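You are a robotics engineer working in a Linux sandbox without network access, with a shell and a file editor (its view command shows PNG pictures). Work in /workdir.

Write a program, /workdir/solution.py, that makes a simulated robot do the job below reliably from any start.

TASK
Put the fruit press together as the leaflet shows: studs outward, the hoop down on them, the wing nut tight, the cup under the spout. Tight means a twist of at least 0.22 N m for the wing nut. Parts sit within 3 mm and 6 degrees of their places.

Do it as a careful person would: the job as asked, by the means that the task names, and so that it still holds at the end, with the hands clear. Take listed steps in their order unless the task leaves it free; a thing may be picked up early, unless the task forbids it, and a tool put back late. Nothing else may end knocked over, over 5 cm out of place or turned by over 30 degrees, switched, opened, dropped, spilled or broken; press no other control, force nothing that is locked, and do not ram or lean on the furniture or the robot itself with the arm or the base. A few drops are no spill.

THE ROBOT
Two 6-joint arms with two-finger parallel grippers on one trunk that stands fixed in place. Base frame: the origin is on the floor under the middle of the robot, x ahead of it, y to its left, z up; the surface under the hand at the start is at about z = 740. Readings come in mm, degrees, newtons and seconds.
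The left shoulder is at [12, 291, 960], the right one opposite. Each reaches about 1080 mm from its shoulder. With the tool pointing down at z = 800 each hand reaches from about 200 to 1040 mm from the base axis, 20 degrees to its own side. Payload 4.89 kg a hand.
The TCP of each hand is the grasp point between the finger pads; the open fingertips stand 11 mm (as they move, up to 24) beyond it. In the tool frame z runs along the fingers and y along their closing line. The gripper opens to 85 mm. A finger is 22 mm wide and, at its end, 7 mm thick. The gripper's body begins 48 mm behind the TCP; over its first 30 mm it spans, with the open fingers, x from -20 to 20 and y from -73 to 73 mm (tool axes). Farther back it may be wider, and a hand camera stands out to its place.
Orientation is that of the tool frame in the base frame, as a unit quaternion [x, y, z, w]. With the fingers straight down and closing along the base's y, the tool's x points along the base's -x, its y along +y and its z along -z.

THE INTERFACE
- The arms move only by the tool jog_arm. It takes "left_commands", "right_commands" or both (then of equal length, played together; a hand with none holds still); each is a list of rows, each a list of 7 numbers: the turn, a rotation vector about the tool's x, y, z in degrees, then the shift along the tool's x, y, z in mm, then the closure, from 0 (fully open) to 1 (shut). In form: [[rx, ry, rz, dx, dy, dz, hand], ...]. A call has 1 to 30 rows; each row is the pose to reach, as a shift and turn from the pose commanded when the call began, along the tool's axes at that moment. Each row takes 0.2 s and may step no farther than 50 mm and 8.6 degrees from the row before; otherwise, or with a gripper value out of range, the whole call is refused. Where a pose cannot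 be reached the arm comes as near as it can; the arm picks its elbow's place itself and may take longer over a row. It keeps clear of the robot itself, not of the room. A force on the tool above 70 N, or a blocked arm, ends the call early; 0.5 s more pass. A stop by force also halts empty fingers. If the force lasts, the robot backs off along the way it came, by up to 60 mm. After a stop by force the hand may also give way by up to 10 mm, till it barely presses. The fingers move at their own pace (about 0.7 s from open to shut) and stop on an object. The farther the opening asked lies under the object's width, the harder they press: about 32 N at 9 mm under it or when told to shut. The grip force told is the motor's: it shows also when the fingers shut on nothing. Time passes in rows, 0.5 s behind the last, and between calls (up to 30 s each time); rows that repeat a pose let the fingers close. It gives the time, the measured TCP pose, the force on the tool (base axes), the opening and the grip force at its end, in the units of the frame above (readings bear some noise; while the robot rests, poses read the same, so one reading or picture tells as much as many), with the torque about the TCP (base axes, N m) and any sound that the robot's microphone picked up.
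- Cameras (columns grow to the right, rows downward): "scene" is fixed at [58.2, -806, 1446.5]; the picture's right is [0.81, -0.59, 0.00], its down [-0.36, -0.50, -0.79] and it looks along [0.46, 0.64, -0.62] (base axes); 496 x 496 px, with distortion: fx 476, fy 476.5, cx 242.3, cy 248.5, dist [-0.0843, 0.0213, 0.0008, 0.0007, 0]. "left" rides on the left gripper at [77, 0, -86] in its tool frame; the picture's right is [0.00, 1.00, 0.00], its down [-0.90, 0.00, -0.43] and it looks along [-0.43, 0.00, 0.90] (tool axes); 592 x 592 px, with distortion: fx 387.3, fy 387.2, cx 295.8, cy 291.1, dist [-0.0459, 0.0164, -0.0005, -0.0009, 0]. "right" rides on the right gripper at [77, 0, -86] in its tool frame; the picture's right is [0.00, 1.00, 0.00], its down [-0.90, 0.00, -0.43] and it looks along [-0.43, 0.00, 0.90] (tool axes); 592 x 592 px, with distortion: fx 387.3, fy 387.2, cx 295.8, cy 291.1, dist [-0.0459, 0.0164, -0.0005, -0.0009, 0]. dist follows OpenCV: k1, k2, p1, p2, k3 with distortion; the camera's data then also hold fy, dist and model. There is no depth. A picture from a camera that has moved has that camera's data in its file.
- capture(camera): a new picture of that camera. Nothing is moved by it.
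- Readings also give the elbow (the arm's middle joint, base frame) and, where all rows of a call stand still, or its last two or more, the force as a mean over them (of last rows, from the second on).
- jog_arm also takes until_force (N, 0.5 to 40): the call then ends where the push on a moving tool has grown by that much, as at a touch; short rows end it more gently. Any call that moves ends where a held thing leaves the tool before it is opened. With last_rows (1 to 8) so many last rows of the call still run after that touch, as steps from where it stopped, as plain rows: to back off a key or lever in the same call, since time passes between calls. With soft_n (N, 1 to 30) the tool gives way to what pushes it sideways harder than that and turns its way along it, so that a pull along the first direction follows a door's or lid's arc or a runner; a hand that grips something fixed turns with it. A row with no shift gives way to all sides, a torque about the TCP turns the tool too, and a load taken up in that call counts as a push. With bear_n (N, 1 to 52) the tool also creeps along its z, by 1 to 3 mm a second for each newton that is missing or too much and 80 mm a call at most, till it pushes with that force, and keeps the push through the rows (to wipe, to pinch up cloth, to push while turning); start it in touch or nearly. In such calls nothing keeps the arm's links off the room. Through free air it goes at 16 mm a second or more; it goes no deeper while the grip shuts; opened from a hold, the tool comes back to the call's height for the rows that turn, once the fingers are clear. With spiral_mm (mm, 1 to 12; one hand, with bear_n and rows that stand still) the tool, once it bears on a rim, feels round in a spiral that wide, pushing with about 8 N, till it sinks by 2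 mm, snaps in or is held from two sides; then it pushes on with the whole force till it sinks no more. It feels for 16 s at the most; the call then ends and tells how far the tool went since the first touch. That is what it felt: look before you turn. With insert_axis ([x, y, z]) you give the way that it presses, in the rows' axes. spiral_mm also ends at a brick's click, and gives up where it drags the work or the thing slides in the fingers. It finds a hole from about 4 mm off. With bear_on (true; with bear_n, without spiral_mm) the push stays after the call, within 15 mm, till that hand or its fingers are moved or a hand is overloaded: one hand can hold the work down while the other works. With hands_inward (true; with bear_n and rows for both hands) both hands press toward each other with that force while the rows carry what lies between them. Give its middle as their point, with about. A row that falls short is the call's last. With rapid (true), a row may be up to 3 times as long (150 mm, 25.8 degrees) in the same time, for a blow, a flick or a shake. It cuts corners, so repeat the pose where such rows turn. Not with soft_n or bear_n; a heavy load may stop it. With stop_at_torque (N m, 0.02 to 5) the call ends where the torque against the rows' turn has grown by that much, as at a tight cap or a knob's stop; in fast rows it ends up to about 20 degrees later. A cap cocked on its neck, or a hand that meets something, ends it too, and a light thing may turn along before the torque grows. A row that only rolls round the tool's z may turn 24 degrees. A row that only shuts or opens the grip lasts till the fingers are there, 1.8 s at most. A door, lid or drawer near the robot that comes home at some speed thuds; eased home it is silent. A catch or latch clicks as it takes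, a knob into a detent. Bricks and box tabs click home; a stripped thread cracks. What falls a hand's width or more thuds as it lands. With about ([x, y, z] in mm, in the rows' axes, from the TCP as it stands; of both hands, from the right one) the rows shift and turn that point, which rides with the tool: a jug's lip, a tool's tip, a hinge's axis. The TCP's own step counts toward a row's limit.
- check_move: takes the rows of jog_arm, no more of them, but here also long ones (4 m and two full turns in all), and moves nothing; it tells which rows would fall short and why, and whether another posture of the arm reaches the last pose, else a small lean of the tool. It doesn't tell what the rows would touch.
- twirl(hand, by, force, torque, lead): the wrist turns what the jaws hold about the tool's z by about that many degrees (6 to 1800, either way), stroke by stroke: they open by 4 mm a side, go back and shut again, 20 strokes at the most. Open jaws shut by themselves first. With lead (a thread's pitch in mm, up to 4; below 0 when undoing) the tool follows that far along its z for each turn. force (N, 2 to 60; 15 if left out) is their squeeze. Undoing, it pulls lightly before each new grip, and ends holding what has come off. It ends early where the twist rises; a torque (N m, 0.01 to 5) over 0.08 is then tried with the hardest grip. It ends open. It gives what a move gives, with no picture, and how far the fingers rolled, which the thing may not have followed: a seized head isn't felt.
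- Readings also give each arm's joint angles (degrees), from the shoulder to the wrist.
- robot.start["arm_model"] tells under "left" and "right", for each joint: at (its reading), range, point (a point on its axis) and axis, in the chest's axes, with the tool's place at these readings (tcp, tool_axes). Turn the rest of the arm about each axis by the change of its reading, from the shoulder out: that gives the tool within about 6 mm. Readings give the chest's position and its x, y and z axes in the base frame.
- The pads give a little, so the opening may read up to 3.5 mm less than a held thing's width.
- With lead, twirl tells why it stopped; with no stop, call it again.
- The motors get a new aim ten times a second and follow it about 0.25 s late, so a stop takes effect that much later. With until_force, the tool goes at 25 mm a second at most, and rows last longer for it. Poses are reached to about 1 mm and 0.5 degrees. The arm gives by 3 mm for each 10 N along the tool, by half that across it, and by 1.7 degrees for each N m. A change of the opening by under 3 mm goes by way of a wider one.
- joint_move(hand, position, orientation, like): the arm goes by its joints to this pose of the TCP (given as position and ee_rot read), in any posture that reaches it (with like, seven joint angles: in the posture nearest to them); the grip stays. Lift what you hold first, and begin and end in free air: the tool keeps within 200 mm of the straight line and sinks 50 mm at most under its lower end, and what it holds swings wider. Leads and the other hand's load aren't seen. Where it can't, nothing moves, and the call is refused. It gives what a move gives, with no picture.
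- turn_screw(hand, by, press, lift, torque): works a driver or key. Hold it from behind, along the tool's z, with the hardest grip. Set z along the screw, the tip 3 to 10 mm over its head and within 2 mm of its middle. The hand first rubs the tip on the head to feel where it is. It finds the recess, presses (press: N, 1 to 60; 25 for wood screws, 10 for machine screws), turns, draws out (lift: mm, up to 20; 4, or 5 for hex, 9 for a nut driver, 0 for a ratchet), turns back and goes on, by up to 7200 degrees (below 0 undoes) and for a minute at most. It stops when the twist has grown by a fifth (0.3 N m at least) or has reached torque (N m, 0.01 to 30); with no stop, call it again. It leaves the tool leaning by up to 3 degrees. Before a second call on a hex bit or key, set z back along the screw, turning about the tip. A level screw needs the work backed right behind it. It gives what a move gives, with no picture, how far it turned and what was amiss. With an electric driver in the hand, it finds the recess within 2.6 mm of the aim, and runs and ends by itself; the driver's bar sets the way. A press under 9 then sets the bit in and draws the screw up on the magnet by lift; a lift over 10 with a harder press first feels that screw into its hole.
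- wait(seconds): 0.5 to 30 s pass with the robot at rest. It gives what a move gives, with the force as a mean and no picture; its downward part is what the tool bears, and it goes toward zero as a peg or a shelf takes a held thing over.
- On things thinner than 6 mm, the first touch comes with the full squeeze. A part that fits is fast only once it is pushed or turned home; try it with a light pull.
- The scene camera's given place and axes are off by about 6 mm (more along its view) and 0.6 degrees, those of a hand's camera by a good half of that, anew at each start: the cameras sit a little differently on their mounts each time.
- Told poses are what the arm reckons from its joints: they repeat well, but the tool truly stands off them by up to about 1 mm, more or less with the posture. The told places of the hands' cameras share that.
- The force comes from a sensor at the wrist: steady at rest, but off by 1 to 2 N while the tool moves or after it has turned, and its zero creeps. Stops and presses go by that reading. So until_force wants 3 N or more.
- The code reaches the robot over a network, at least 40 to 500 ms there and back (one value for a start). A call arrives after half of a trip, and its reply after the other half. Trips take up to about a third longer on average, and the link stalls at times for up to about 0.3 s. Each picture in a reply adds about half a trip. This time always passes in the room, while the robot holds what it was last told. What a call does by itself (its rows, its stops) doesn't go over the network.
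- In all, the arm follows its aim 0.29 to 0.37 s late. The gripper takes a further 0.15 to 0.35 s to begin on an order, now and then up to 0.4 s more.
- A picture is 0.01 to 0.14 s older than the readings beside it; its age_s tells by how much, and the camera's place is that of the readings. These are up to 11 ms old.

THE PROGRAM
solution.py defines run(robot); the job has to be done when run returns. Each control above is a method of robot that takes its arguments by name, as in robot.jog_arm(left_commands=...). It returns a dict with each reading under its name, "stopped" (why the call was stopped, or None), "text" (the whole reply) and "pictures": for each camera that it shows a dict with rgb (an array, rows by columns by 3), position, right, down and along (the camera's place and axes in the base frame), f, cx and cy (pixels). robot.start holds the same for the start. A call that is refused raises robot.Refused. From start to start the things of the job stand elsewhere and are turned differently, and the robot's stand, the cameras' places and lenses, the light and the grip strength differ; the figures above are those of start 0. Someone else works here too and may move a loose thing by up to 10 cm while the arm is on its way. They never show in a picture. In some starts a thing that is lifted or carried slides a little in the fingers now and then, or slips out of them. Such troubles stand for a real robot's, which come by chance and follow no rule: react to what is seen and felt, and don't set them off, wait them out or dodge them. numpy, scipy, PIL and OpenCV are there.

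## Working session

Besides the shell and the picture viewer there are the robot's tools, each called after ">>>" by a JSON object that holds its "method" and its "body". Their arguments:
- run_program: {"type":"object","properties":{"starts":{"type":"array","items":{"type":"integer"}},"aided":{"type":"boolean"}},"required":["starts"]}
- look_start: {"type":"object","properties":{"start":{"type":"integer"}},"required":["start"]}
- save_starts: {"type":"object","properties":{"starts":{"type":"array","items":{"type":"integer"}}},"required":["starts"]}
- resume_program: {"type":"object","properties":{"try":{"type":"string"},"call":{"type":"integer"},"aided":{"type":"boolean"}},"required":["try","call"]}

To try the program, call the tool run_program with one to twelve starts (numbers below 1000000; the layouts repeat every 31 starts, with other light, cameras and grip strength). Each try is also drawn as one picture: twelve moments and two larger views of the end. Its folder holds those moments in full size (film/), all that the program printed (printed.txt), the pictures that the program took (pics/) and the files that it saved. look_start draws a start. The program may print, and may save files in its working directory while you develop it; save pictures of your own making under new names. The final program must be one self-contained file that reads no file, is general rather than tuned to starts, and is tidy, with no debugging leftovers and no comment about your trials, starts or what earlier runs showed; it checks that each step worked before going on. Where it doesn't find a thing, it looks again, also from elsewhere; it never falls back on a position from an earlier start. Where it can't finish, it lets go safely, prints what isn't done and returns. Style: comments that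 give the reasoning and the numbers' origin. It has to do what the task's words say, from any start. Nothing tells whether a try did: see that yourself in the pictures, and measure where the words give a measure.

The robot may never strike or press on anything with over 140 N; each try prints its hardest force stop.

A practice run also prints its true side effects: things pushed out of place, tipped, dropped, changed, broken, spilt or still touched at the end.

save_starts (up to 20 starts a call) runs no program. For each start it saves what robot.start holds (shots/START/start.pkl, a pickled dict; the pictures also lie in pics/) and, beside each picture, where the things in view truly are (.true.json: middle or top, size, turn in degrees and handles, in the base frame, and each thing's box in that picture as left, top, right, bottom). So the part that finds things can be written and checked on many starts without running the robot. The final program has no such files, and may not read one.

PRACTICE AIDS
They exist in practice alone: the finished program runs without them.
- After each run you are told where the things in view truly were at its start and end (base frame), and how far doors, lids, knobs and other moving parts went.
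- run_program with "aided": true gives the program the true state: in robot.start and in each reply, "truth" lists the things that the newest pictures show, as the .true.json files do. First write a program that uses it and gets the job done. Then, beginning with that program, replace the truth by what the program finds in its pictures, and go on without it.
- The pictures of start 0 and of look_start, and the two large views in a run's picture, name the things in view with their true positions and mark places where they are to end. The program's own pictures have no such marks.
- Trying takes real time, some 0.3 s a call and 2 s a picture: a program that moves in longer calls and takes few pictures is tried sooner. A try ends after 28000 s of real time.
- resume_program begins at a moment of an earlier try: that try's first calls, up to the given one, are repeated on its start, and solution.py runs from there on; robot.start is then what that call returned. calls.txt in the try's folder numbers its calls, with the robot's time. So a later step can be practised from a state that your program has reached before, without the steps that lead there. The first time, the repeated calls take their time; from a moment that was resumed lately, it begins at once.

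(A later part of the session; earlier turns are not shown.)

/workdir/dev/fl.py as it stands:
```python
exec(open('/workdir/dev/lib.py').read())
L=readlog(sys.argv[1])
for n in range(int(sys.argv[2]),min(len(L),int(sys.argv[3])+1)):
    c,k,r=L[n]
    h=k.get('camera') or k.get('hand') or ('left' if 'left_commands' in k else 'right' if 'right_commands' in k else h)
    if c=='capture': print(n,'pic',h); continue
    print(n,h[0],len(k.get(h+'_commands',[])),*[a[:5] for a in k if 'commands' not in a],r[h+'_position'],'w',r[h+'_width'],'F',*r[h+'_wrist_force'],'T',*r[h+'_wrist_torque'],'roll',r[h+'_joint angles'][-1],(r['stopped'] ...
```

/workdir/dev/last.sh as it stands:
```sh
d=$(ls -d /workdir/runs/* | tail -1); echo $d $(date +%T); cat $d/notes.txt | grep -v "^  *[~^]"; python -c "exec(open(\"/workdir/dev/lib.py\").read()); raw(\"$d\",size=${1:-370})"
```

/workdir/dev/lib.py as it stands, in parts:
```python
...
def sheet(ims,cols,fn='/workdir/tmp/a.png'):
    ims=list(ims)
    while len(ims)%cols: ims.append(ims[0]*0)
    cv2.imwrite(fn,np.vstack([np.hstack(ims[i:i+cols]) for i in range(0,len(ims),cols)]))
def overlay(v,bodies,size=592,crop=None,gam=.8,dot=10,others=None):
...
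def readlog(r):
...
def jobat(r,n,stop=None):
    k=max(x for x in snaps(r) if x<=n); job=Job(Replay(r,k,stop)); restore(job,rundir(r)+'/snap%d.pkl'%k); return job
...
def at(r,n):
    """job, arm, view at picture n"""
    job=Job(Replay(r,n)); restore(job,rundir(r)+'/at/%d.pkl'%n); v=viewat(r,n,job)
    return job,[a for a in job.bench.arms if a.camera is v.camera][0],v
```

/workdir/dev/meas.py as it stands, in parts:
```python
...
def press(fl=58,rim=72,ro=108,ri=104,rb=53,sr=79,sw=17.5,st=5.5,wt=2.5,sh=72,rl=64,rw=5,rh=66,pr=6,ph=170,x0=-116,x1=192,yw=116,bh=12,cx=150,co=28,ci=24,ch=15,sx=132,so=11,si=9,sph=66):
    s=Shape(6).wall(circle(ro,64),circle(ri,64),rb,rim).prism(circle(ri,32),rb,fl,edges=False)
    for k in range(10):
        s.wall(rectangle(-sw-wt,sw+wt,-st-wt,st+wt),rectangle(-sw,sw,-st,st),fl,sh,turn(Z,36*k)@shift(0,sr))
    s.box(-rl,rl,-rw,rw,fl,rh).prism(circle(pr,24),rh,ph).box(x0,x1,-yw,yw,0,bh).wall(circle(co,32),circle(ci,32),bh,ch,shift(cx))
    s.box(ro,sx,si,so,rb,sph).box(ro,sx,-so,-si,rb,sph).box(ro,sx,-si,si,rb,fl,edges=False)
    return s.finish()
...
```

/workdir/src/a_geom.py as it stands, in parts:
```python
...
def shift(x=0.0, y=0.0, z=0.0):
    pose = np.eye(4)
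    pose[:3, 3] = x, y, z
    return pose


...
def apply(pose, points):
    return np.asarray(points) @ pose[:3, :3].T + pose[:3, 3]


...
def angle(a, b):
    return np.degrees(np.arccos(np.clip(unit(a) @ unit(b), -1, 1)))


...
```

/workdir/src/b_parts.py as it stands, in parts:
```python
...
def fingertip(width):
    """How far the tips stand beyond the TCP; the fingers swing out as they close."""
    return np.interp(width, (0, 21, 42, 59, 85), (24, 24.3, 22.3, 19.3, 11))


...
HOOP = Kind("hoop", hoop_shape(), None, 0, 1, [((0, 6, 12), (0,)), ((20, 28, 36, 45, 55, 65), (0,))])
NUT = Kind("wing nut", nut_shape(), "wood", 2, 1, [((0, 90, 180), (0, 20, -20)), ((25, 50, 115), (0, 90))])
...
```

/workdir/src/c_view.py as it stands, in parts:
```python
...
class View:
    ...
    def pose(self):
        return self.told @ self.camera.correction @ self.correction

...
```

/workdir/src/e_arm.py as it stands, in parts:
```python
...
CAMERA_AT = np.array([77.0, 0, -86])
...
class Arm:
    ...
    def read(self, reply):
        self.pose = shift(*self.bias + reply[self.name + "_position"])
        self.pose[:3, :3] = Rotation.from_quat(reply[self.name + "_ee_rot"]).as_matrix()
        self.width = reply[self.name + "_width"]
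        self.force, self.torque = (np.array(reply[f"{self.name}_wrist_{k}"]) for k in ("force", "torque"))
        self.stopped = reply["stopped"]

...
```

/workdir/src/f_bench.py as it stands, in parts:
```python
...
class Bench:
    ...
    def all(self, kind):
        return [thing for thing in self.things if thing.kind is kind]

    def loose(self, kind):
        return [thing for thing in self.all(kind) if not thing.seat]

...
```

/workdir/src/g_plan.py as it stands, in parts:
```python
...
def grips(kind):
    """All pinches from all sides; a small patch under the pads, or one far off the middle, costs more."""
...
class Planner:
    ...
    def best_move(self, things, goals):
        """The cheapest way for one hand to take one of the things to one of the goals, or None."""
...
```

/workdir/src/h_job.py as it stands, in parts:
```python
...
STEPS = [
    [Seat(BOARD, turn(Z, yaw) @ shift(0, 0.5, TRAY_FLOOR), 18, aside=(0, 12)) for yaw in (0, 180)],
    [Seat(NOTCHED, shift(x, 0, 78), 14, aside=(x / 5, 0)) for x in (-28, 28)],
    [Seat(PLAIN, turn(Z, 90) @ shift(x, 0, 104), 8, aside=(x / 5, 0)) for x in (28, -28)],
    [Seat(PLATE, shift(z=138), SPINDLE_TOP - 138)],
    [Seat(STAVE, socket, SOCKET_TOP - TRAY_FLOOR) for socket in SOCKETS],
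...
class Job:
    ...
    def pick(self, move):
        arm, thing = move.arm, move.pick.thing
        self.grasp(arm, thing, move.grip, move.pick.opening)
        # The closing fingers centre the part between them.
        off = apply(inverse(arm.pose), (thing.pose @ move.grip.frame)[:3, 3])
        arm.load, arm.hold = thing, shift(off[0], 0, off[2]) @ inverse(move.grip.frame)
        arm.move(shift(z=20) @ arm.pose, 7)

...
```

```bash
/workdir/dev/last.sh 300 | grep -v -e press -e width
```

```text
/workdir/runs/016_start2 00:53:59
0 snap t=0
4 pick left hoop 3 tilt 30 [0.9 1.4] 0.67 0.00
13   load [0.2 0.9 0 0 -0.1 0] 0.35 [0.9 0.2 1.5 6.8 0.3 1.7] 0.80
16   peck 0 0 [0.6 0.5 -2] False
20   sits [-0.1 -0.1 0 -0.1 -0.1 0.5] 0.69 0.00
20 snap t=727
23 pick left wing nut 24.60 tilt 0 [0.8 0.3] 0.67 0.00
31   load [0.2 0.2 -0.6 0 -1.1 0] 0.66 [1.1 0.3 -1.7 -0.1 -0.9 0] 0.63
34   peck 0 0 [0.2 -0.1 -0.4] True
37   stroke 40 True 0.01 [-3.9 2.9 3.4] None -163.45
38   torque 0.02
42   nut 6.39 [-0.3 -0.1 2.5 -0.3 -0.3 0.5] 0.70
50   stroke 23 True 0.06 [-6.6 0.2 2.8] None -166.37
51   torque 0.04
55   nut 6.92 [0.2 0.1 1.2 0.3 0.2 -0.4] 0.66
63   stroke 42 True -0.02 [-2.5 -0.9 0.8] None -167.70
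64   torque 0.04
68   nut 5.27 [0.3 -0.1 1.2 0 0.3 -2.2] 0.67
76   stroke 25 True 0.06 [-7 3.7 2.7] None -164.90
77   torque 0.03
81   nut 4.74 [-0.3 0 0.8 0.1 -0.2 0.3] 0.70
89   stroke 42 True -0.03 [-1.8 -0.3 0.2] None -164.33
90   torque 0.04
94   nut 3.07 [-0.2 0.2 1.9 0.1 -0.1 -2.1] 0.67
102   stroke 25 True 0.05 [-8.3 -0.2 3.7] None -162.59
103   torque 0.03
107   nut 2.86 [0.2 0 0.2 0 0.2 0.8] 0.71
115   stroke 23 True 0.04 [-6.2 0.4 2.2] None -166.41
116   torque 0.04
120   nut 1.67 [-0.3 -0.2 0.6 -0.3 -0.3 -0.2] 0.67
128   stroke 42 True 0.00 [-9.3 2.8 -1.2] None -166.73
129   torque 0.04
133   nut 0.06 [-0.2 0.1 0.5 -0.1 -0.2 -2.5] 0.66
140   stroke 25 False -0.17 [-3.4 0.1 -1.8] stopped in row 15 (left hand): the torque grew by the amount asked; the commanded pose is now the measured one -69.62
141     tq 0.13 -71.71
142     tq 0.22 -74.81
143     tq 0.23 -77.63
144     tq 0.15 -80.66
145     tq 0.16 -83.73
146     tq 0.14 -86.77
147     tq 0.13 -89.65
148     tq 0.12 -92.87
149     tq 0.26 -95.72
150     tq 0.30 -98.46
151     tq 0.19 -101.84
152     tq 0.34 -104.45
153     tq 0.26 -107.54
154     tq 0.49 -110.52
155   torque 0.49
159   sits [0.1 0 -0.2 0 0.2 4.3] 0.39 0.00
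159 TROUBLE the wing nut does not sit right
165 snap t=1032
172 studied [616.6 10.1 909.2] [-0.2 -0.4 10] 0.41 0.00
172 snap t=1048
174 pick left wing nut 24.60 tilt 2 [0 -0.4] 0.40 0.00
179 STOPPED stopped in row 4 (left hand): the held thing left the tool; the commanded pose is now the measured one
179 TROUBLE the left arm stopped short: stopped in row 4 (left hand): the held thing left the tool; the commanded pose is now the measured one
185 gather [] missing [('wing nut', 1)]
185 snap t=1072
185 no move wing nut
219 gather [] missing [('wing nut', 1)]
219 snap t=1135
219 no move wing nut
253 gather [] missing [('wing nut', 1)]
253 snap t=1229
253 no move wing nut
288 gather [] missing [('wing nut', 1)]
288 snap t=1320
288 no move wing nut
320 gather [] missing [('wing nut', 1)]
320 snap t=1395
320 no move wing nut
353 gather [] missing [('wing nut', 1)]
353 snap t=1481
353 no move wing nut
392 gather [] missing [('wing nut', 1)]
392 snap t=1593
392 no move wing nut
425 gather [] missing [('wing nut', 1)]
425 snap t=1669
425 no move wing nut
458 gather [] missing [('wing nut', 1)]
458 snap t=1752
458 no move wing nut
495 gather [] missing [('wing nut', 1)]
495 END real 1781 cpu 259 clock 1858
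```

```bash
cd /workdir; cat > tmp/n1.py <<'E'
exec(open('/workdir/dev/lib.py').read())
ims=[]
for n in (133,159,174,183):
    try: job,arm,v=at('016_start2',n)
    except Exception as e: print(n,e); continue
    b=job.bench; nut=(b.all(NUT) or [nut])[0]
    ims.append(overlay(v,[nut],330,[*nut.centre,45],others=b.things,dot=6))
sheet(ims,len(ims))
L=readlog('016_start2'); print({k for l in L for k in l[2]})
E
python tmp/n1.py; python dev/fl.py 016_start2 140 156;python dev/fl.py 016_start2 177 179
```

```text
{'left_wrist_force', 'left_position', 'left_joint angles', "right joints allow a turn about the tool's z of", 'left_wrist_torque', "left joints allow a turn about the tool's z of", 'arm_model', 'left_grip_force', 'chest position', 'right_grip_force', 'taken', 'left_width', 'left_elbow', 'right_wrist_torque', 'right_joint angles', 'text', 'chest axes', 'stopped in row 7 (left hand)', 'clock', 'left_ee_rot', 'right_ee_rot', 'stopped in row 15 (left hand)', 'pictures', 'right_width', 'stopped in row 4 (left hand)', 'right_mean force', 'right_position', 'right_wrist_force', 'left_mean force', 'right_elbow', 'stopped'}
140 l 22 stop_ [615.7, 9.8, 928.3] w 23.2 F -3.4 0.1 -1.8 T 0.03 -0.51 -0.2 roll -69.6 row 15 (left hand): the torque grew by the amount asked; th
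141 l 2 [615.6, 9.6, 928.3] w 23.2 F -2.8 -1.1 -2.5 T 0.05 -0.46 0.1 roll -71.6 
142 l 2 [615.6, 9.6, 928.2] w 23.2 F -4.2 0.4 -0.5 T -0.07 -0.55 0.19 roll -74.8 
143 l 2 [615.6, 9.5, 928.2] w 23.2 F -3.1 -0.5 -2.3 T 0.06 -0.55 0.2 roll -77.6 
144 l 2 [615.5, 9.4, 928.2] w 23.5 F -1.9 -1.5 -2.3 T 0.1 -0.4 0.12 roll -80.5 
145 l 2 [615.5, 9.3, 928.1] w 24.1 F -2.7 -0.7 -1.7 T 0.07 -0.4 0.13 roll -83.7 
146 l 2 [615.5, 9.2, 928.3] w 24.1 F -3.7 -0.3 -1.8 T -0.01 -0.56 0.11 roll -86.7 
147 l 2 [615.4, 9.1, 928.2] w 24.4 F -3.0 -0.8 -2.2 T 0.11 -0.4 0.1 roll -89.5 
148 l 2 [615.4, 9.0, 928.1] w 24.4 F -7.1 0.1 -1.1 T -0.02 -0.42 0.09 roll -92.8 
149 l 2 [615.6, 9.3, 928.2] w 24.9 F -6.5 0.7 -2.0 T -0.05 -0.57 0.23 roll -95.6 
150 l 2 [615.7, 9.7, 928.3] w 24.9 F -3.1 0.3 -1.4 T 0.02 -0.57 0.27 roll -98.3 
151 l 2 [615.7, 9.7, 928.3] w 24.9 F -0.7 -1.3 -3.0 T 0.09 -0.51 0.16 roll -101.7 
152 l 2 [615.5, 9.6, 928.3] w 24.9 F -1.9 -0.3 -2.7 T 0.05 -0.53 0.31 roll -104.4 
153 l 2 [615.5, 9.7, 928.3] w 24.9 F -2.7 -0.2 -2.3 T 0.17 -0.51 0.23 roll -107.5 
154 l 2 [615.5, 9.7, 928.3] w 24.9 F -4.0 0.4 -0.8 T -0.21 -0.55 0.46 roll -110.5 
155 l 1 [615.5, 9.7, 928.3] w 45.6 F -2.5 -0.5 -2.9 T 0.04 -0.49 -0.03 roll -111.1 
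156 l 1 [615.5, 9.7, 928.3] w 45.6 F -2.5 -0.5 -3.2 T 0.04 -0.49 -0.04 roll -111.1 
177 l 8 until [615.4, 9.9, 926.7] w 45.1 F 0.6 0.2 0.0 T -0.02 0.09 0.0 roll 86.2 
178 l 1 [615.2, 10.0, 926.7] w 23.2 F 0.0 0.4 0.4 T 0.06 0.23 -0.08 roll 86.2 
179 l 4 [615.5, 10.1, 948.0] w 14.3 F -0.1 0.0 -0.6 T 0.01 -0.02 0.0 roll 86.2 row 4 (left hand): the held thing left the tool; the comman
```

View /workdir/tmp/a.png

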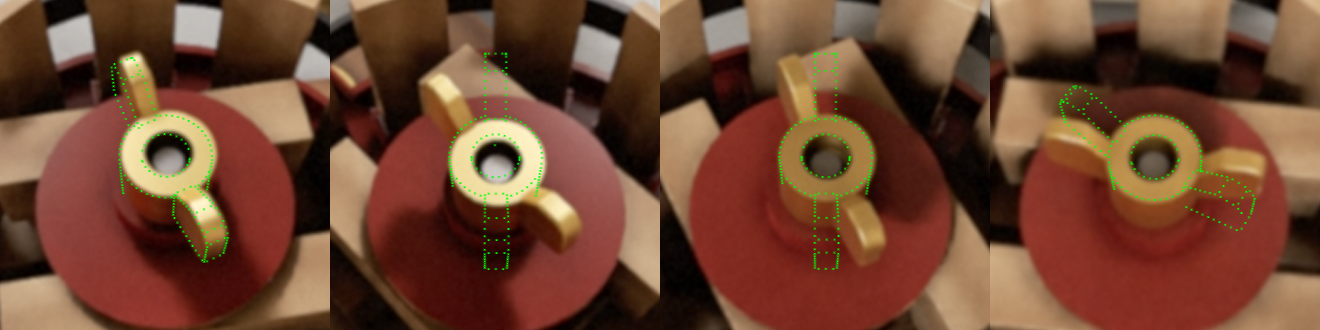

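```bash
cd /workdir
cat > tmp/h3.py <<'E'
exec(open('/workdir/dev/lib.py').read())
job=jobat('011_start2',358); b=job.bench; seat=STEPS[5][0]
G=grips(HOOP); A=list(G)
for g in A:
    if angle(g.frame[:3,2],-Z)>65: continue
    G[:]=[g]; m=job.planner.best_move(b.loose(HOOP),[b.press.pose@seat.pose@shift(z=seat.stop)])
    print(apply(g.frame,fingertip(3)*Z),round(angle(g.frame[:3,2],-Z)),round(angle(g.frame[:3,:3]@CAMERA_AT,Z)),round(g.cost,1),m and (round(m.cost),round(m.pick.cost),round(m.place.cost),m.place.opening))
E
python tmp/h3.py
```

```text
[ 0.  89.1  2.5] 15 57 29.6 None
[ 0.  89.1  2.5] 15 27 29.6 None
[ 0.  89.1  2.5] 0 42 40.1 None
[ 0.  89.1  2.5] 0 42 40.1 None
[ 0.  89.1  2.5] 15 27 29.6 None
[ 0.  89.1  2.5] 15 57 29.6 None
[ 7.8 89.1 10.3] 45 87 41.8 (95, 20, 33, 11)
[ 7.8 89.1 10.3] 45 3 41.8 (85, 16, 28, 11)
[ 7.8 89.1 10.3] 30 72 50.5 (87, 13, 23, 11)
[ 7.8 89.1 10.3] 30 12 50.5 (81, 10, 21, 11)
[ 7.8 89.1 10.3] 15 57 78.0 (105, 8, 19, 11)
[ 7.8 89.1 10.3] 15 27 78.0 (103, 7, 17, 11)
[ 7.8 89.1 10.3] 0 42 161.4 (184, 6, 16, 11)
[ 7.8 89.1 10.3] 0 42 161.4 (185, 7, 17, 11)
[-7.8 89.1 10.3] 0 42 161.4 (184, 6, 17, 11)
[-7.8 89.1 10.3] 0 42 161.4 (185, 7, 17, 11)
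[-7.8 89.1 10.3] 15 27 78.0 (102, 7, 17, 11)
[-7.8 89.1 10.3] 15 57 78.0 (105, 9, 19, 11)
[-7.8 89.1 10.3] 30 12 50.5 (82, 10, 21, 11)
[-7.8 89.1 10.3] 30 72 50.5 (88, 13, 24, 11)
[-7.8 89.1 10.3] 45 3 41.8 (85, 15, 28, 11)
[-7.8 89.1 10.3] 45 87 41.8 (96, 21, 34, 7)
```

```bash
cd /workdir && ls && wc -l src/*.py dev/*.py
```

```text
__pycache__
dev
pics
runs
shots
solution.py
src
start0
tmp
   277 src/a_geom.py
   161 src/b_parts.py
   262 src/c_view.py
   275 src/d_find.py
   127 src/e_arm.py
   239 src/f_bench.py
   149 src/g_plan.py
   364 src/h_job.py
    39 dev/arm0.py
    33 dev/basic.py
   139 dev/c_view_old.py
    15 dev/e1.py
    55 dev/e2.py
    38 dev/e3.py
    29 dev/e4.py
    12 dev/e5.py
     7 dev/fl.py
    76 dev/lib.py
    97 dev/meas.py
    16 dev/mont.py
     5 dev/rp.py
    29 dev/x1.py
    36 dev/x2.py
     3 dev/x3.py
    61 dev/z_dev.py
  2544 total
```

```bash
cd /workdir && cat src/a_geom.py src/b_parts.py
```

```text
import collections
import functools
import itertools

import cv2
import numpy as np
from scipy.optimize import least_squares
from scipy.spatial.transform import Rotation

# Lengths are in mm, angles in degrees; a pose is a 4 x 4 matrix in the base frame.
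TABLE = 740.0  # height of the table, from the robot's description
X, Y, Z = np.eye(3)
HANDS = ("left", "right")


class Trouble(Exception):
    """A step did not work out; the caller looks again and retries."""


# --------------------------------------------------------------------------
# Poses
# --------------------------------------------------------------------------

def shift(x=0.0, y=0.0, z=0.0):
    pose = np.eye(4)
    pose[:3, 3] = x, y, z
    return pose


def turn(axis, degrees=1.0):
    """Rotation by the vector axis * degrees."""
    pose = np.eye(4)
    pose[:3, :3] = cv2.Rodrigues(np.radians(np.asarray(axis, float) * degrees))[0]
    return pose


def inverse(pose):
    out = np.eye(4)
    out[:3, :3] = pose[:3, :3].T
    out[:3, 3] = -pose[:3, :3].T @ pose[:3, 3]
    return out


def apply(pose, points):
    return np.asarray(points) @ pose[:3, :3].T + pose[:3, 3]


def unit(v):
    return v / np.maximum(np.linalg.norm(v, axis=-1, keepdims=True), 1e-9)


def norm(v):
    return np.linalg.norm(v, axis=-1)


def wrap(degrees, period=360.0):
    return (degrees + period / 2) % period - period / 2


def heading(v):
    return np.degrees(np.arctan2(v[1], v[0]))


def angle(a, b):
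    return np.degrees(np.arccos(np.clip(unit(a) @ unit(b), -1, 1)))


def rotvec(pose):
    return Rotation.from_matrix(pose[:3, :3]).as_rotvec(degrees=True)


def gap(a, b):
    """Distance and angle between two poses."""
    cosine = (np.trace(a[:3, :3].T @ b[:3, :3]) - 1) / 2
    return norm(a[:3, 3] - b[:3, 3]), np.degrees(np.arccos(np.clip(cosine, -1, 1)))


def swing(a, b):
    """The shortest rotation that takes direction a to direction b."""
    return turn(unit(np.cross(a, b)), angle(a, b))


def twist(step):
    """Small motion from six numbers: shift, then rotation vector."""
    return shift(*step[:3]) @ turn(step[3:])


def untwist(pose):
    return np.r_[pose[:3, 3], rotvec(pose)]


def upright(pose, height=TABLE):
    return shift(*pose[:2, 3], height) @ turn(Z, heading(pose[:, 0]))


def about(point, rotation):
    return shift(*point) @ rotation @ shift(*-np.asarray(point))


# --------------------------------------------------------------------------
# Shapes
# --------------------------------------------------------------------------

def circle(radius, sides=32, start=0.0, end=360.0):
    whole = end - start == 360.0
    a = np.radians(np.linspace(start, end, sides + (not whole), endpoint=not whole))
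    return radius * np.c_[np.cos(a), np.sin(a)]


def rectangle(x0, x1, y0, y1):
    return np.array([[x0, y0], [x1, y0], [x1, y1], [x0, y1]], float)


def spread(length, spacing):
    """Evenly spread fractions of a length, about `spacing` apart."""
    n = max(1, int(length / spacing + 0.77))
    return (np.arange(n)[:, None] + 0.5) / n


def scattered(points, count):
    """Indices of `count` points that lie far from each other."""
    chosen, distance = [0], norm(points - points[0])
    while len(chosen) < min(count, len(points)):
        chosen.append(distance.argmax())
        distance = np.minimum(distance, norm(points - points[chosen[-1]]))
    return np.array(chosen)


class Shape:
    """A rigid thing built of prisms, in three forms.

    Edge samples are matched to pictures, skin samples give its colour and
    its clearance from other things, and convex solids tell what it hides
    and what would run into it.
    """

    def __init__(self, spacing=4.0):
        self.spacing = spacing
        self._edges, self._skin, self._solids = [], [], []

    def _edge(self, a, b, side_a, side_b, smooth=False):
        """Sample the edge between two faces; seen from outside, side_a is on its left."""
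        for t in spread(norm(b - a), self.spacing):
            self._edges.append(np.r_[a + t * (b - a), unit(b - a), side_a, side_b, smooth])

    def prism(self, outline, z0, z1, frame=np.eye(4), top=None, edges=True, solid=True):
        """Extrude an anticlockwise outline; a clockwise one draws a hole."""
        top = outline if top is None else top
        low = apply(frame, np.c_[outline, np.full(len(outline), z0)])
        high = apply(frame, np.c_[top, np.full(len(top), z1)])
        low_next, high_next = np.roll(low, -1, 0), np.roll(high, -1, 0)
        up = frame[:3, 2]
        sides = unit(np.cross(low_next - low, high - low))
        for i, side in enumerate(sides):
            if edges:
                self._edge(high[i], high_next[i], up, side)
                self._edge(low[i], low_next[i], side, -up)
                # The facets of a round wall show an edge only at its outline.
                self._edge(low[i], high[i], sides[i - 1], side, sides[i - 1] @ side > 0.85)
            if solid:
                for t in spread(norm(low_next[i] - low[i]), 2 * self.spacing):
                    a, b = low[i] + t * (low_next[i] - low[i]), high[i] + t * (high_next[i] - high[i])
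                    self._skin += [np.r_[p, side] for p in a + spread(z1 - z0, 2 * self.spacing) * (b - a)]
        if solid:
            normals = np.vstack([sides, up, -up])
            offsets = np.sum(normals * np.vstack([low, high[0], low[0]]), 1)
            corners = np.vstack([low, high])
            centre = (corners.min(0) + corners.max(0)) / 2
            self._solids.append((np.c_[normals, -offsets], np.r_[centre, norm(corners - centre).max()], corners))
            for face, z, normal in ((top, z1, up), (outline, z0, -up)):
                corner, size = np.min(face, 0), np.ptp(face, axis=0)
                xs, ys = (corner[k] + size[k] * spread(size[k], 2 * self.spacing)[:, 0] for k in (0, 1))
                grid = apply(frame, [(x, y, z) for x in xs for y in ys])
                inside = np.all(grid @ sides.T < offsets[:-2] - 0.5, 1)
                self._skin += [np.r_[p, normal] for p in grid[inside]]
        return self

    def box(self, x0, x1, y0, y1, z0, z1, frame=np.eye(4), **options):
        return self.prism(rectangle(x0, x1, y0, y1), z0, z1, frame, **options)

    def wall(self, outer, inner, z0, z1, frame=np.eye(4), flare=1.0):
        """A closed wall between two outlines with as many corners each."""
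        self.prism(outer, z0, z1, frame, outer * flare, solid=False)
        self.prism(inner[::-1], z0, z1, frame, inner[::-1] * flare, solid=False)
        for i in range(len(outer)):
            piece = np.array([outer[i - 1], outer[i], inner[i], inner[i - 1]])
            self.prism(piece, z0, z1, frame, piece * flare, edges=False)
        return self

    def finish(self):
        self.planes = [planes for planes, _, _ in self._solids]
        self.balls = np.array([ball for _, ball, _ in self._solids])
        self.hulls = [corners for _, _, corners in self._solids]
        self.corners = np.vstack(self.hulls)
        self.centre, self.size = (self.corners.min(0) + self.corners.max(0)) / 2, np.ptp(self.corners, axis=0)
        self.radius = norm(self.corners - self.centre).max()
        edges = np.array(self._edges).reshape(-1, 13)
        edges = edges[self.distance(edges[:, :3], 1.0) > -0.3]
        self.points, self.tangents = edges[:, 0:3], edges[:, 3:6]
        self.side_a, self.side_b, self.smooth = edges[:, 6:9], edges[:, 9:12], edges[:, 12] > 0
        self.ridge = np.zeros(len(edges), bool)  # edges whose top face is the brighter side
        skin = np.array(self._skin)
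        skin = skin[self.distance(skin[:, :3] + 0.5 * skin[:, 3:], 1.0) > 0]
        self.skin, self.skin_normals = skin[:, :3], skin[:, 3:]
        cloud = np.vstack([self.corners, self.points[~self.smooth], self.skin])
        cloud = cloud[np.unique(np.round(cloud / self.spacing), axis=0, return_index=True)[1]]
        self.cloud = np.vstack([cloud, [hull.mean(0) for hull in self.hulls]])
        return self

    def distance(self, points, limit):
        """How far points are from the shape (never too much), up to `limit`."""
        out = np.full(len(points), float(limit))
        close = np.flatnonzero(np.all(abs(points - self.centre) < self.size / 2 + limit, 1))
        if len(close):
            points = points[close]
            near = norm(points[:, None] - self.balls[:, :3]) < self.balls[:, 3] + limit
            for k in np.flatnonzero(near.any(0)):
                planes, which = self.planes[k], close[near[:, k]]
                outside = (points[near[:, k]] @ planes[:, :3].T + planes[:, 3]).max(1)
                out[which] = np.minimum(out[which], outside)
        return out

    def hides(self, eye, points, grow):
        """Which points the shape, grown by `grow`, hides from the eye."""
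        hidden = np.zeros(len(points), bool)
        rays = points - eye
        to_balls = self.balls[:, :3] - eye
        miss = norm(to_balls) ** 2 - (unit(rays) @ to_balls.T) ** 2
        near = miss < (self.balls[:, 3] + 2 * abs(grow)) ** 2
        for k in np.flatnonzero(near.any(0)):
            which = np.flatnonzero(near[:, k] & ~hidden)
            planes = self.planes[k]
            rate = rays[which] @ planes[:, :3].T + 1e-9
            cross = -(planes[:, :3] @ eye + planes[:, 3] - grow) / rate
            enter = np.where(rate < 0, cross, 0).max(1)
            leave = np.where(rate > 0, cross, 1).min(1)
            hidden[which] = (enter > 0) & (enter < leave)
        return hidden

    def facing(self, eye):
        """Edge samples that face the eye, and the side (+1 left, -1 right, 0 both) the shape is on."""
        look = unit(eye - self.points)
        a, b = np.sum(look * self.side_a, 1), np.sum(look * self.side_b, 1)
        outline = (a > 0) != (b > 0)
        # A crease beside a face seen edge-on merges with the outline next to it.
        crease = (np.minimum(a, b) > 0.12) & ~self.smooth
        return outline | crease, outline * np.sign(a)


class Body:
    """A shape at a pose."""

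    def __init__(self, shape, pose, colour=None):
        self.shape, self.pose, self.colour = shape, pose, colour

    @property
    def centre(self):
        return apply(self.pose, self.shape.centre)

    @property
    def cloud(self):
        return apply(self.pose, self.shape.cloud)

    @property
    def bottom(self):
        return apply(self.pose, self.shape.corners)[:, 2].min()

    def distance(self, points, limit):
        return self.shape.distance(apply(inverse(self.pose), points), limit)

    def clearance(self, other, limit):
        """The gap between two bodies, up to `limit`; below zero, how deep they run into each other."""
        if norm(self.centre - other.centre) > self.shape.radius + other.shape.radius + limit:
            return limit
        between = inverse(self.pose) @ other.pose
        return min(self.shape.distance(apply(between, other.shape.cloud), limit).min(),
                   other.shape.distance(apply(inverse(between), self.shape.cloud), limit).min())
# --------------------------------------------------------------------------
# The kit. Sizes were measured in close-up pictures. The press's frame has its
# origin on the table under the spindle and its x toward the spout; a part's
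# frame has its origin under it and its z up as the part sits in the press.
# --------------------------------------------------------------------------

BASE_TOP, TRAY_FLOOR, SOCKET_TOP, SPINDLE_TOP = 16.0, 64.0, 82.0, 170.0
SOCKETS = [turn(Z, 36 * k) @ shift(0, 80, TRAY_FLOOR) for k in range(10)]
CUP_SEAT = shift(152.5, 0, BASE_TOP)
STUD = np.array([0, 8.0, 63.2])
SIDEWAYS = turn(Z, 90) @ turn(X, 90)  # extrudes a y-z profile along x


def press_shape():
    shape = Shape(5).box(-117.5, 189.5, -115.5, 115.5, 0, BASE_TOP - 0.7)
    shape.wall(circle(109.7, 48), circle(105.6, 48), 61, 76.2)
    shape.prism(circle(106, 24), 60, TRAY_FLOOR, edges=False)
    for socket in SOCKETS:
        shape.wall(rectangle(-19.5, 19.5, -8.5, 8.5), rectangle(-16.4, 16.4, -5.4, 5.4),
                   0, SOCKET_TOP - TRAY_FLOOR, socket)
    shape.box(-65.4, 65.4, -6, 6, TRAY_FLOOR, 72).prism(circle(6, 16), 72, SPINDLE_TOP - 2.5)
    shape.wall(circle(30, 24), circle(26, 24), -0.7, 3.8, CUP_SEAT)
    shape.box(109, 135, 10, 13, 61, 73.6).box(109, 135, -13, -10, 61, 73.6)
    shape.box(109, 135, -10, 10, 60, TRAY_FLOOR, edges=False).finish()
    # The two edges of a thin wall are told apart by its lit top.
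    height, radius = shape.points[:, 2], norm(shape.points[:, :2])
    shape.ridge = (shape.side_a[:, 2] > 0.9) & (height > 17) & (height < 100) & (abs(radius - 109.7) > 1)
    return shape


def rack_shape():
    shape = Shape(6).box(-124.5, 124.5, -45.5, 45.5, 0, 9.6)
    for y in (-35.3, -16, 16, 35.3):
        shape.box(-124.5, 124.5, y - 2.4, y + 2.4, 9.6, 25.6)
    return shape.finish()


def leaflet_shape():
    shape = Shape(10).box(0, 304, -212, 212, -3, 0, shift(z=2) @ turn(Y, -60))
    return shape.box(4, 188, -212, 212, 0, 2, edges=False).finish()


def board_shape():
    shape = Shape(3).prism(circle(68.8, 24, 5.8, 174.2), 0, 13.8)
    for x0, x1 in ((-51.8, -41.2), (-14.7, 14.7), (41.2, 51.8)):
        shape.box(x0, x1, 22.3, 37.4, 13.8, 27.7)
    return shape.finish()


def notched_shape():
    half = [(54, 0), (54, 34), (41.2, 34), (41.2, 26), (14.8, 26), (14.8, 34)]
    profile = np.array(half + [(-y, z) for y, z in reversed(half)])
    shape = Shape(3).prism(profile, -12, 12, SIDEWAYS, solid=False)
    for y0, y1, top in ((-54, 54, 26), (-54, -41.2, 34), (-14.8, 14.8, 34), (41.2, 54, 34)):
        shape.box(-12, 12, y0, y1, 0, top, edges=False)
    return shape.finish()


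def plain_shape():
    return Shape(3).box(-12, 12, -54, 54, 0, 34).finish()


def plate_shape():
    return Shape(3).wall(circle(40), circle(6.7), 0, 6).wall(circle(16, 24), circle(6.7, 24), 6, 18).finish()


def stave_shape():
    profile = np.array([(-4.9, 0), (4.9, 0), (4.9, 90), (0.9, 98), (-4.9, 98)])
    shape = Shape(2.5).prism(profile, -15.7, 15.7, SIDEWAYS)
    return shape.prism(circle(3, 12), -3.1, 3.2, shift(*STUD) @ turn(X, -90)).finish()


def hoop_shape():
    return Shape(5).wall(circle(90.6, 48), circle(87.6, 48), 0, 16.2).finish()


def nut_shape():
    shape = Shape(2).wall(circle(12.3, 24), circle(6.4, 24), 0, 20.6)
    wing = np.array([(11, 5.4), (28.7, 13), (28.7, 26), (26.5, 29), (21, 29), (11, 20.6)])
    for side in (0, 180):
        shape.prism(wing, -2.8, 2.8, turn(Z, side) @ turn(X, 90))
    return shape.finish()


def cup_shape():
    shape = Shape(3).wall(circle(24), circle(22.3), 3, 33.4, flare=1.145)
    return shape.prism(circle(22.4, 16), 0, 3, edges=False).finish()


def fingertip(width):
    """How far the tips stand beyond the TCP; the fingers swing out as they close."""
    return np.interp(width, (0, 21, 42, 59, 85), (24, 24.3, 22.3, 19.3, 11))


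@functools.lru_cache(None)
def hand_shape(width, inner=None):
    """The hand in its tool frame; with `inner`, all it sweeps while closing to that width."""
    half, tip = width / 2, fingertip(width)
    near, far = (half, tip) if inner is None else (inner / 2, max(tip, fingertip(inner)))
    knuckle = np.array([(-6, -95), (76, -95), (max(66, half + 33), -35), (half + 31, tip - 44),
                        (half + 12, tip - 37), (half - 1, tip - 37)])
    shape = Shape(20)
    for side in (np.eye(4), turn(Z, 180)):
        shape.box(-11, 11, near, half + 7.5, tip - 38, far, side)
        shape.box(-11, 11, half, half + 12.5, tip - 38, tip - 6, side)
        shape.prism(knuckle, -19.5, 19.5, side @ SIDEWAYS)
    shape.box(-22, 22, -38, 38, -80, -48).prism(circle(39, 12), -100, -75).prism(circle(42, 12), -290, -100)
    return shape.box(36, 98, -18, 18, -130, -80).box(-60, -36, -25, 25, -124, -81).finish()


class Kind:
    """What all things of one sort share.

    `fold` is their symmetry about z (0: round). `tumbles` are the attitudes of
    a fallen one, as sets of tilts of its z and spins about it, the likelier first.
    """

    def __init__(self, name, shape, colour, fold, count=1, tumbles=()):
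        self.name, self.shape, self.colour, self.fold, self.count = name, shape, colour, fold, count
        self.tumbles = tumbles
        # A few samples are enough for searching.
        sharp = np.flatnonzero(~shape.smooth)
        self.edges = sharp[scattered(np.c_[shape.points / np.ptp(shape.points, axis=0) ** 0.7, abs(shape.tangents)][sharp], 60)]
        self.skin = (shape.skin - 2.5 * shape.skin_normals)[scattered(shape.skin, 24)]


PLANK = Shape(20).box(-15.7, 15.7, -4.9, 4.9, 0, 94).finish()  # a stave without its stud
STAVE_FLIPS = [np.eye(4)] + [about(49 * Z, turn(axis, 180)) for axis in (X, Y, Z)]
PRESS = Kind("press", press_shape(), None, 1)
RACK = Kind("rack", rack_shape(), "wood", 2)
LEAFLET = Kind("leaflet", leaflet_shape(), None, 1)
AROUND = range(0, 360, 45)
BOARD = Kind("half-round board", board_shape(), "wood", 1, 2,
             [((0, 90, 160, 180, 200), (0,)), ((12, 25, 40, 60, 120, 140, 155, 168), AROUND)])
NOTCHED = Kind("notched block", notched_shape(), "wood", 2, 2,
               [((0, 90, 180), (0, 90)), ((12, 25, 40, 60, 120, 140, 155, 168), (0, 90)), ((90,), (30, 50, 65, 78, 102, 115, 130, 150))])
PLAIN = Kind("plain block", plain_shape(), "wood", 2, 2,
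             [((0, 90), (0, 90)), ((12, 25, 40, 60), (0, 90)), ((90,), (30, 50, 65, 78))])
PLATE = Kind("pressure plate", plate_shape(), None, 0, 1, [((0, 180), (0,)), ((15, 30, 50, 70, 110, 130, 153), (0,))])
STAVE = Kind("stave", stave_shape(), "wood", 1, 10,
             [((90, 82, 74), (0, 30, 60, 90, -60, -30)), ((64, 53, 42, 31, 20, 10), (0, 45, 90, -45))])
HOOP = Kind("hoop", hoop_shape(), None, 0, 1, [((0, 6, 12), (0,)), ((20, 28, 36, 45, 55, 65), (0,))])
NUT = Kind("wing nut", nut_shape(), "wood", 2, 1, [((0, 90, 180), (0, 20, -20)), ((25, 50, 115), (0, 90))])
CUP = Kind("cup", cup_shape(), None, 0, 1, [((0, 84, 180), (0,)), ((20, 40, 60, 110, 160), (0,))])


class Thing(Body):
    """One thing on the table."""

    def __init__(self, kind, pose):
        super().__init__(kind.shape, pose, kind.colour)
        self.kind = kind
        self.support = 0.0  # how well the pictures confirm the pose
        self.lead = 0.0  # and by how much better than its look-alikes
        self.seat = None  # its place in the press, once it is there
        self.studied = False  # whether it has been looked at closely

    @property
    def stands(self):
        """Whether it is upright on the table or in the rack."""
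        return self.pose[2, 2] > 0.9995 and min(abs(self.pose[2, 3] - TABLE - level) for level in (0, 10)) < 1
```

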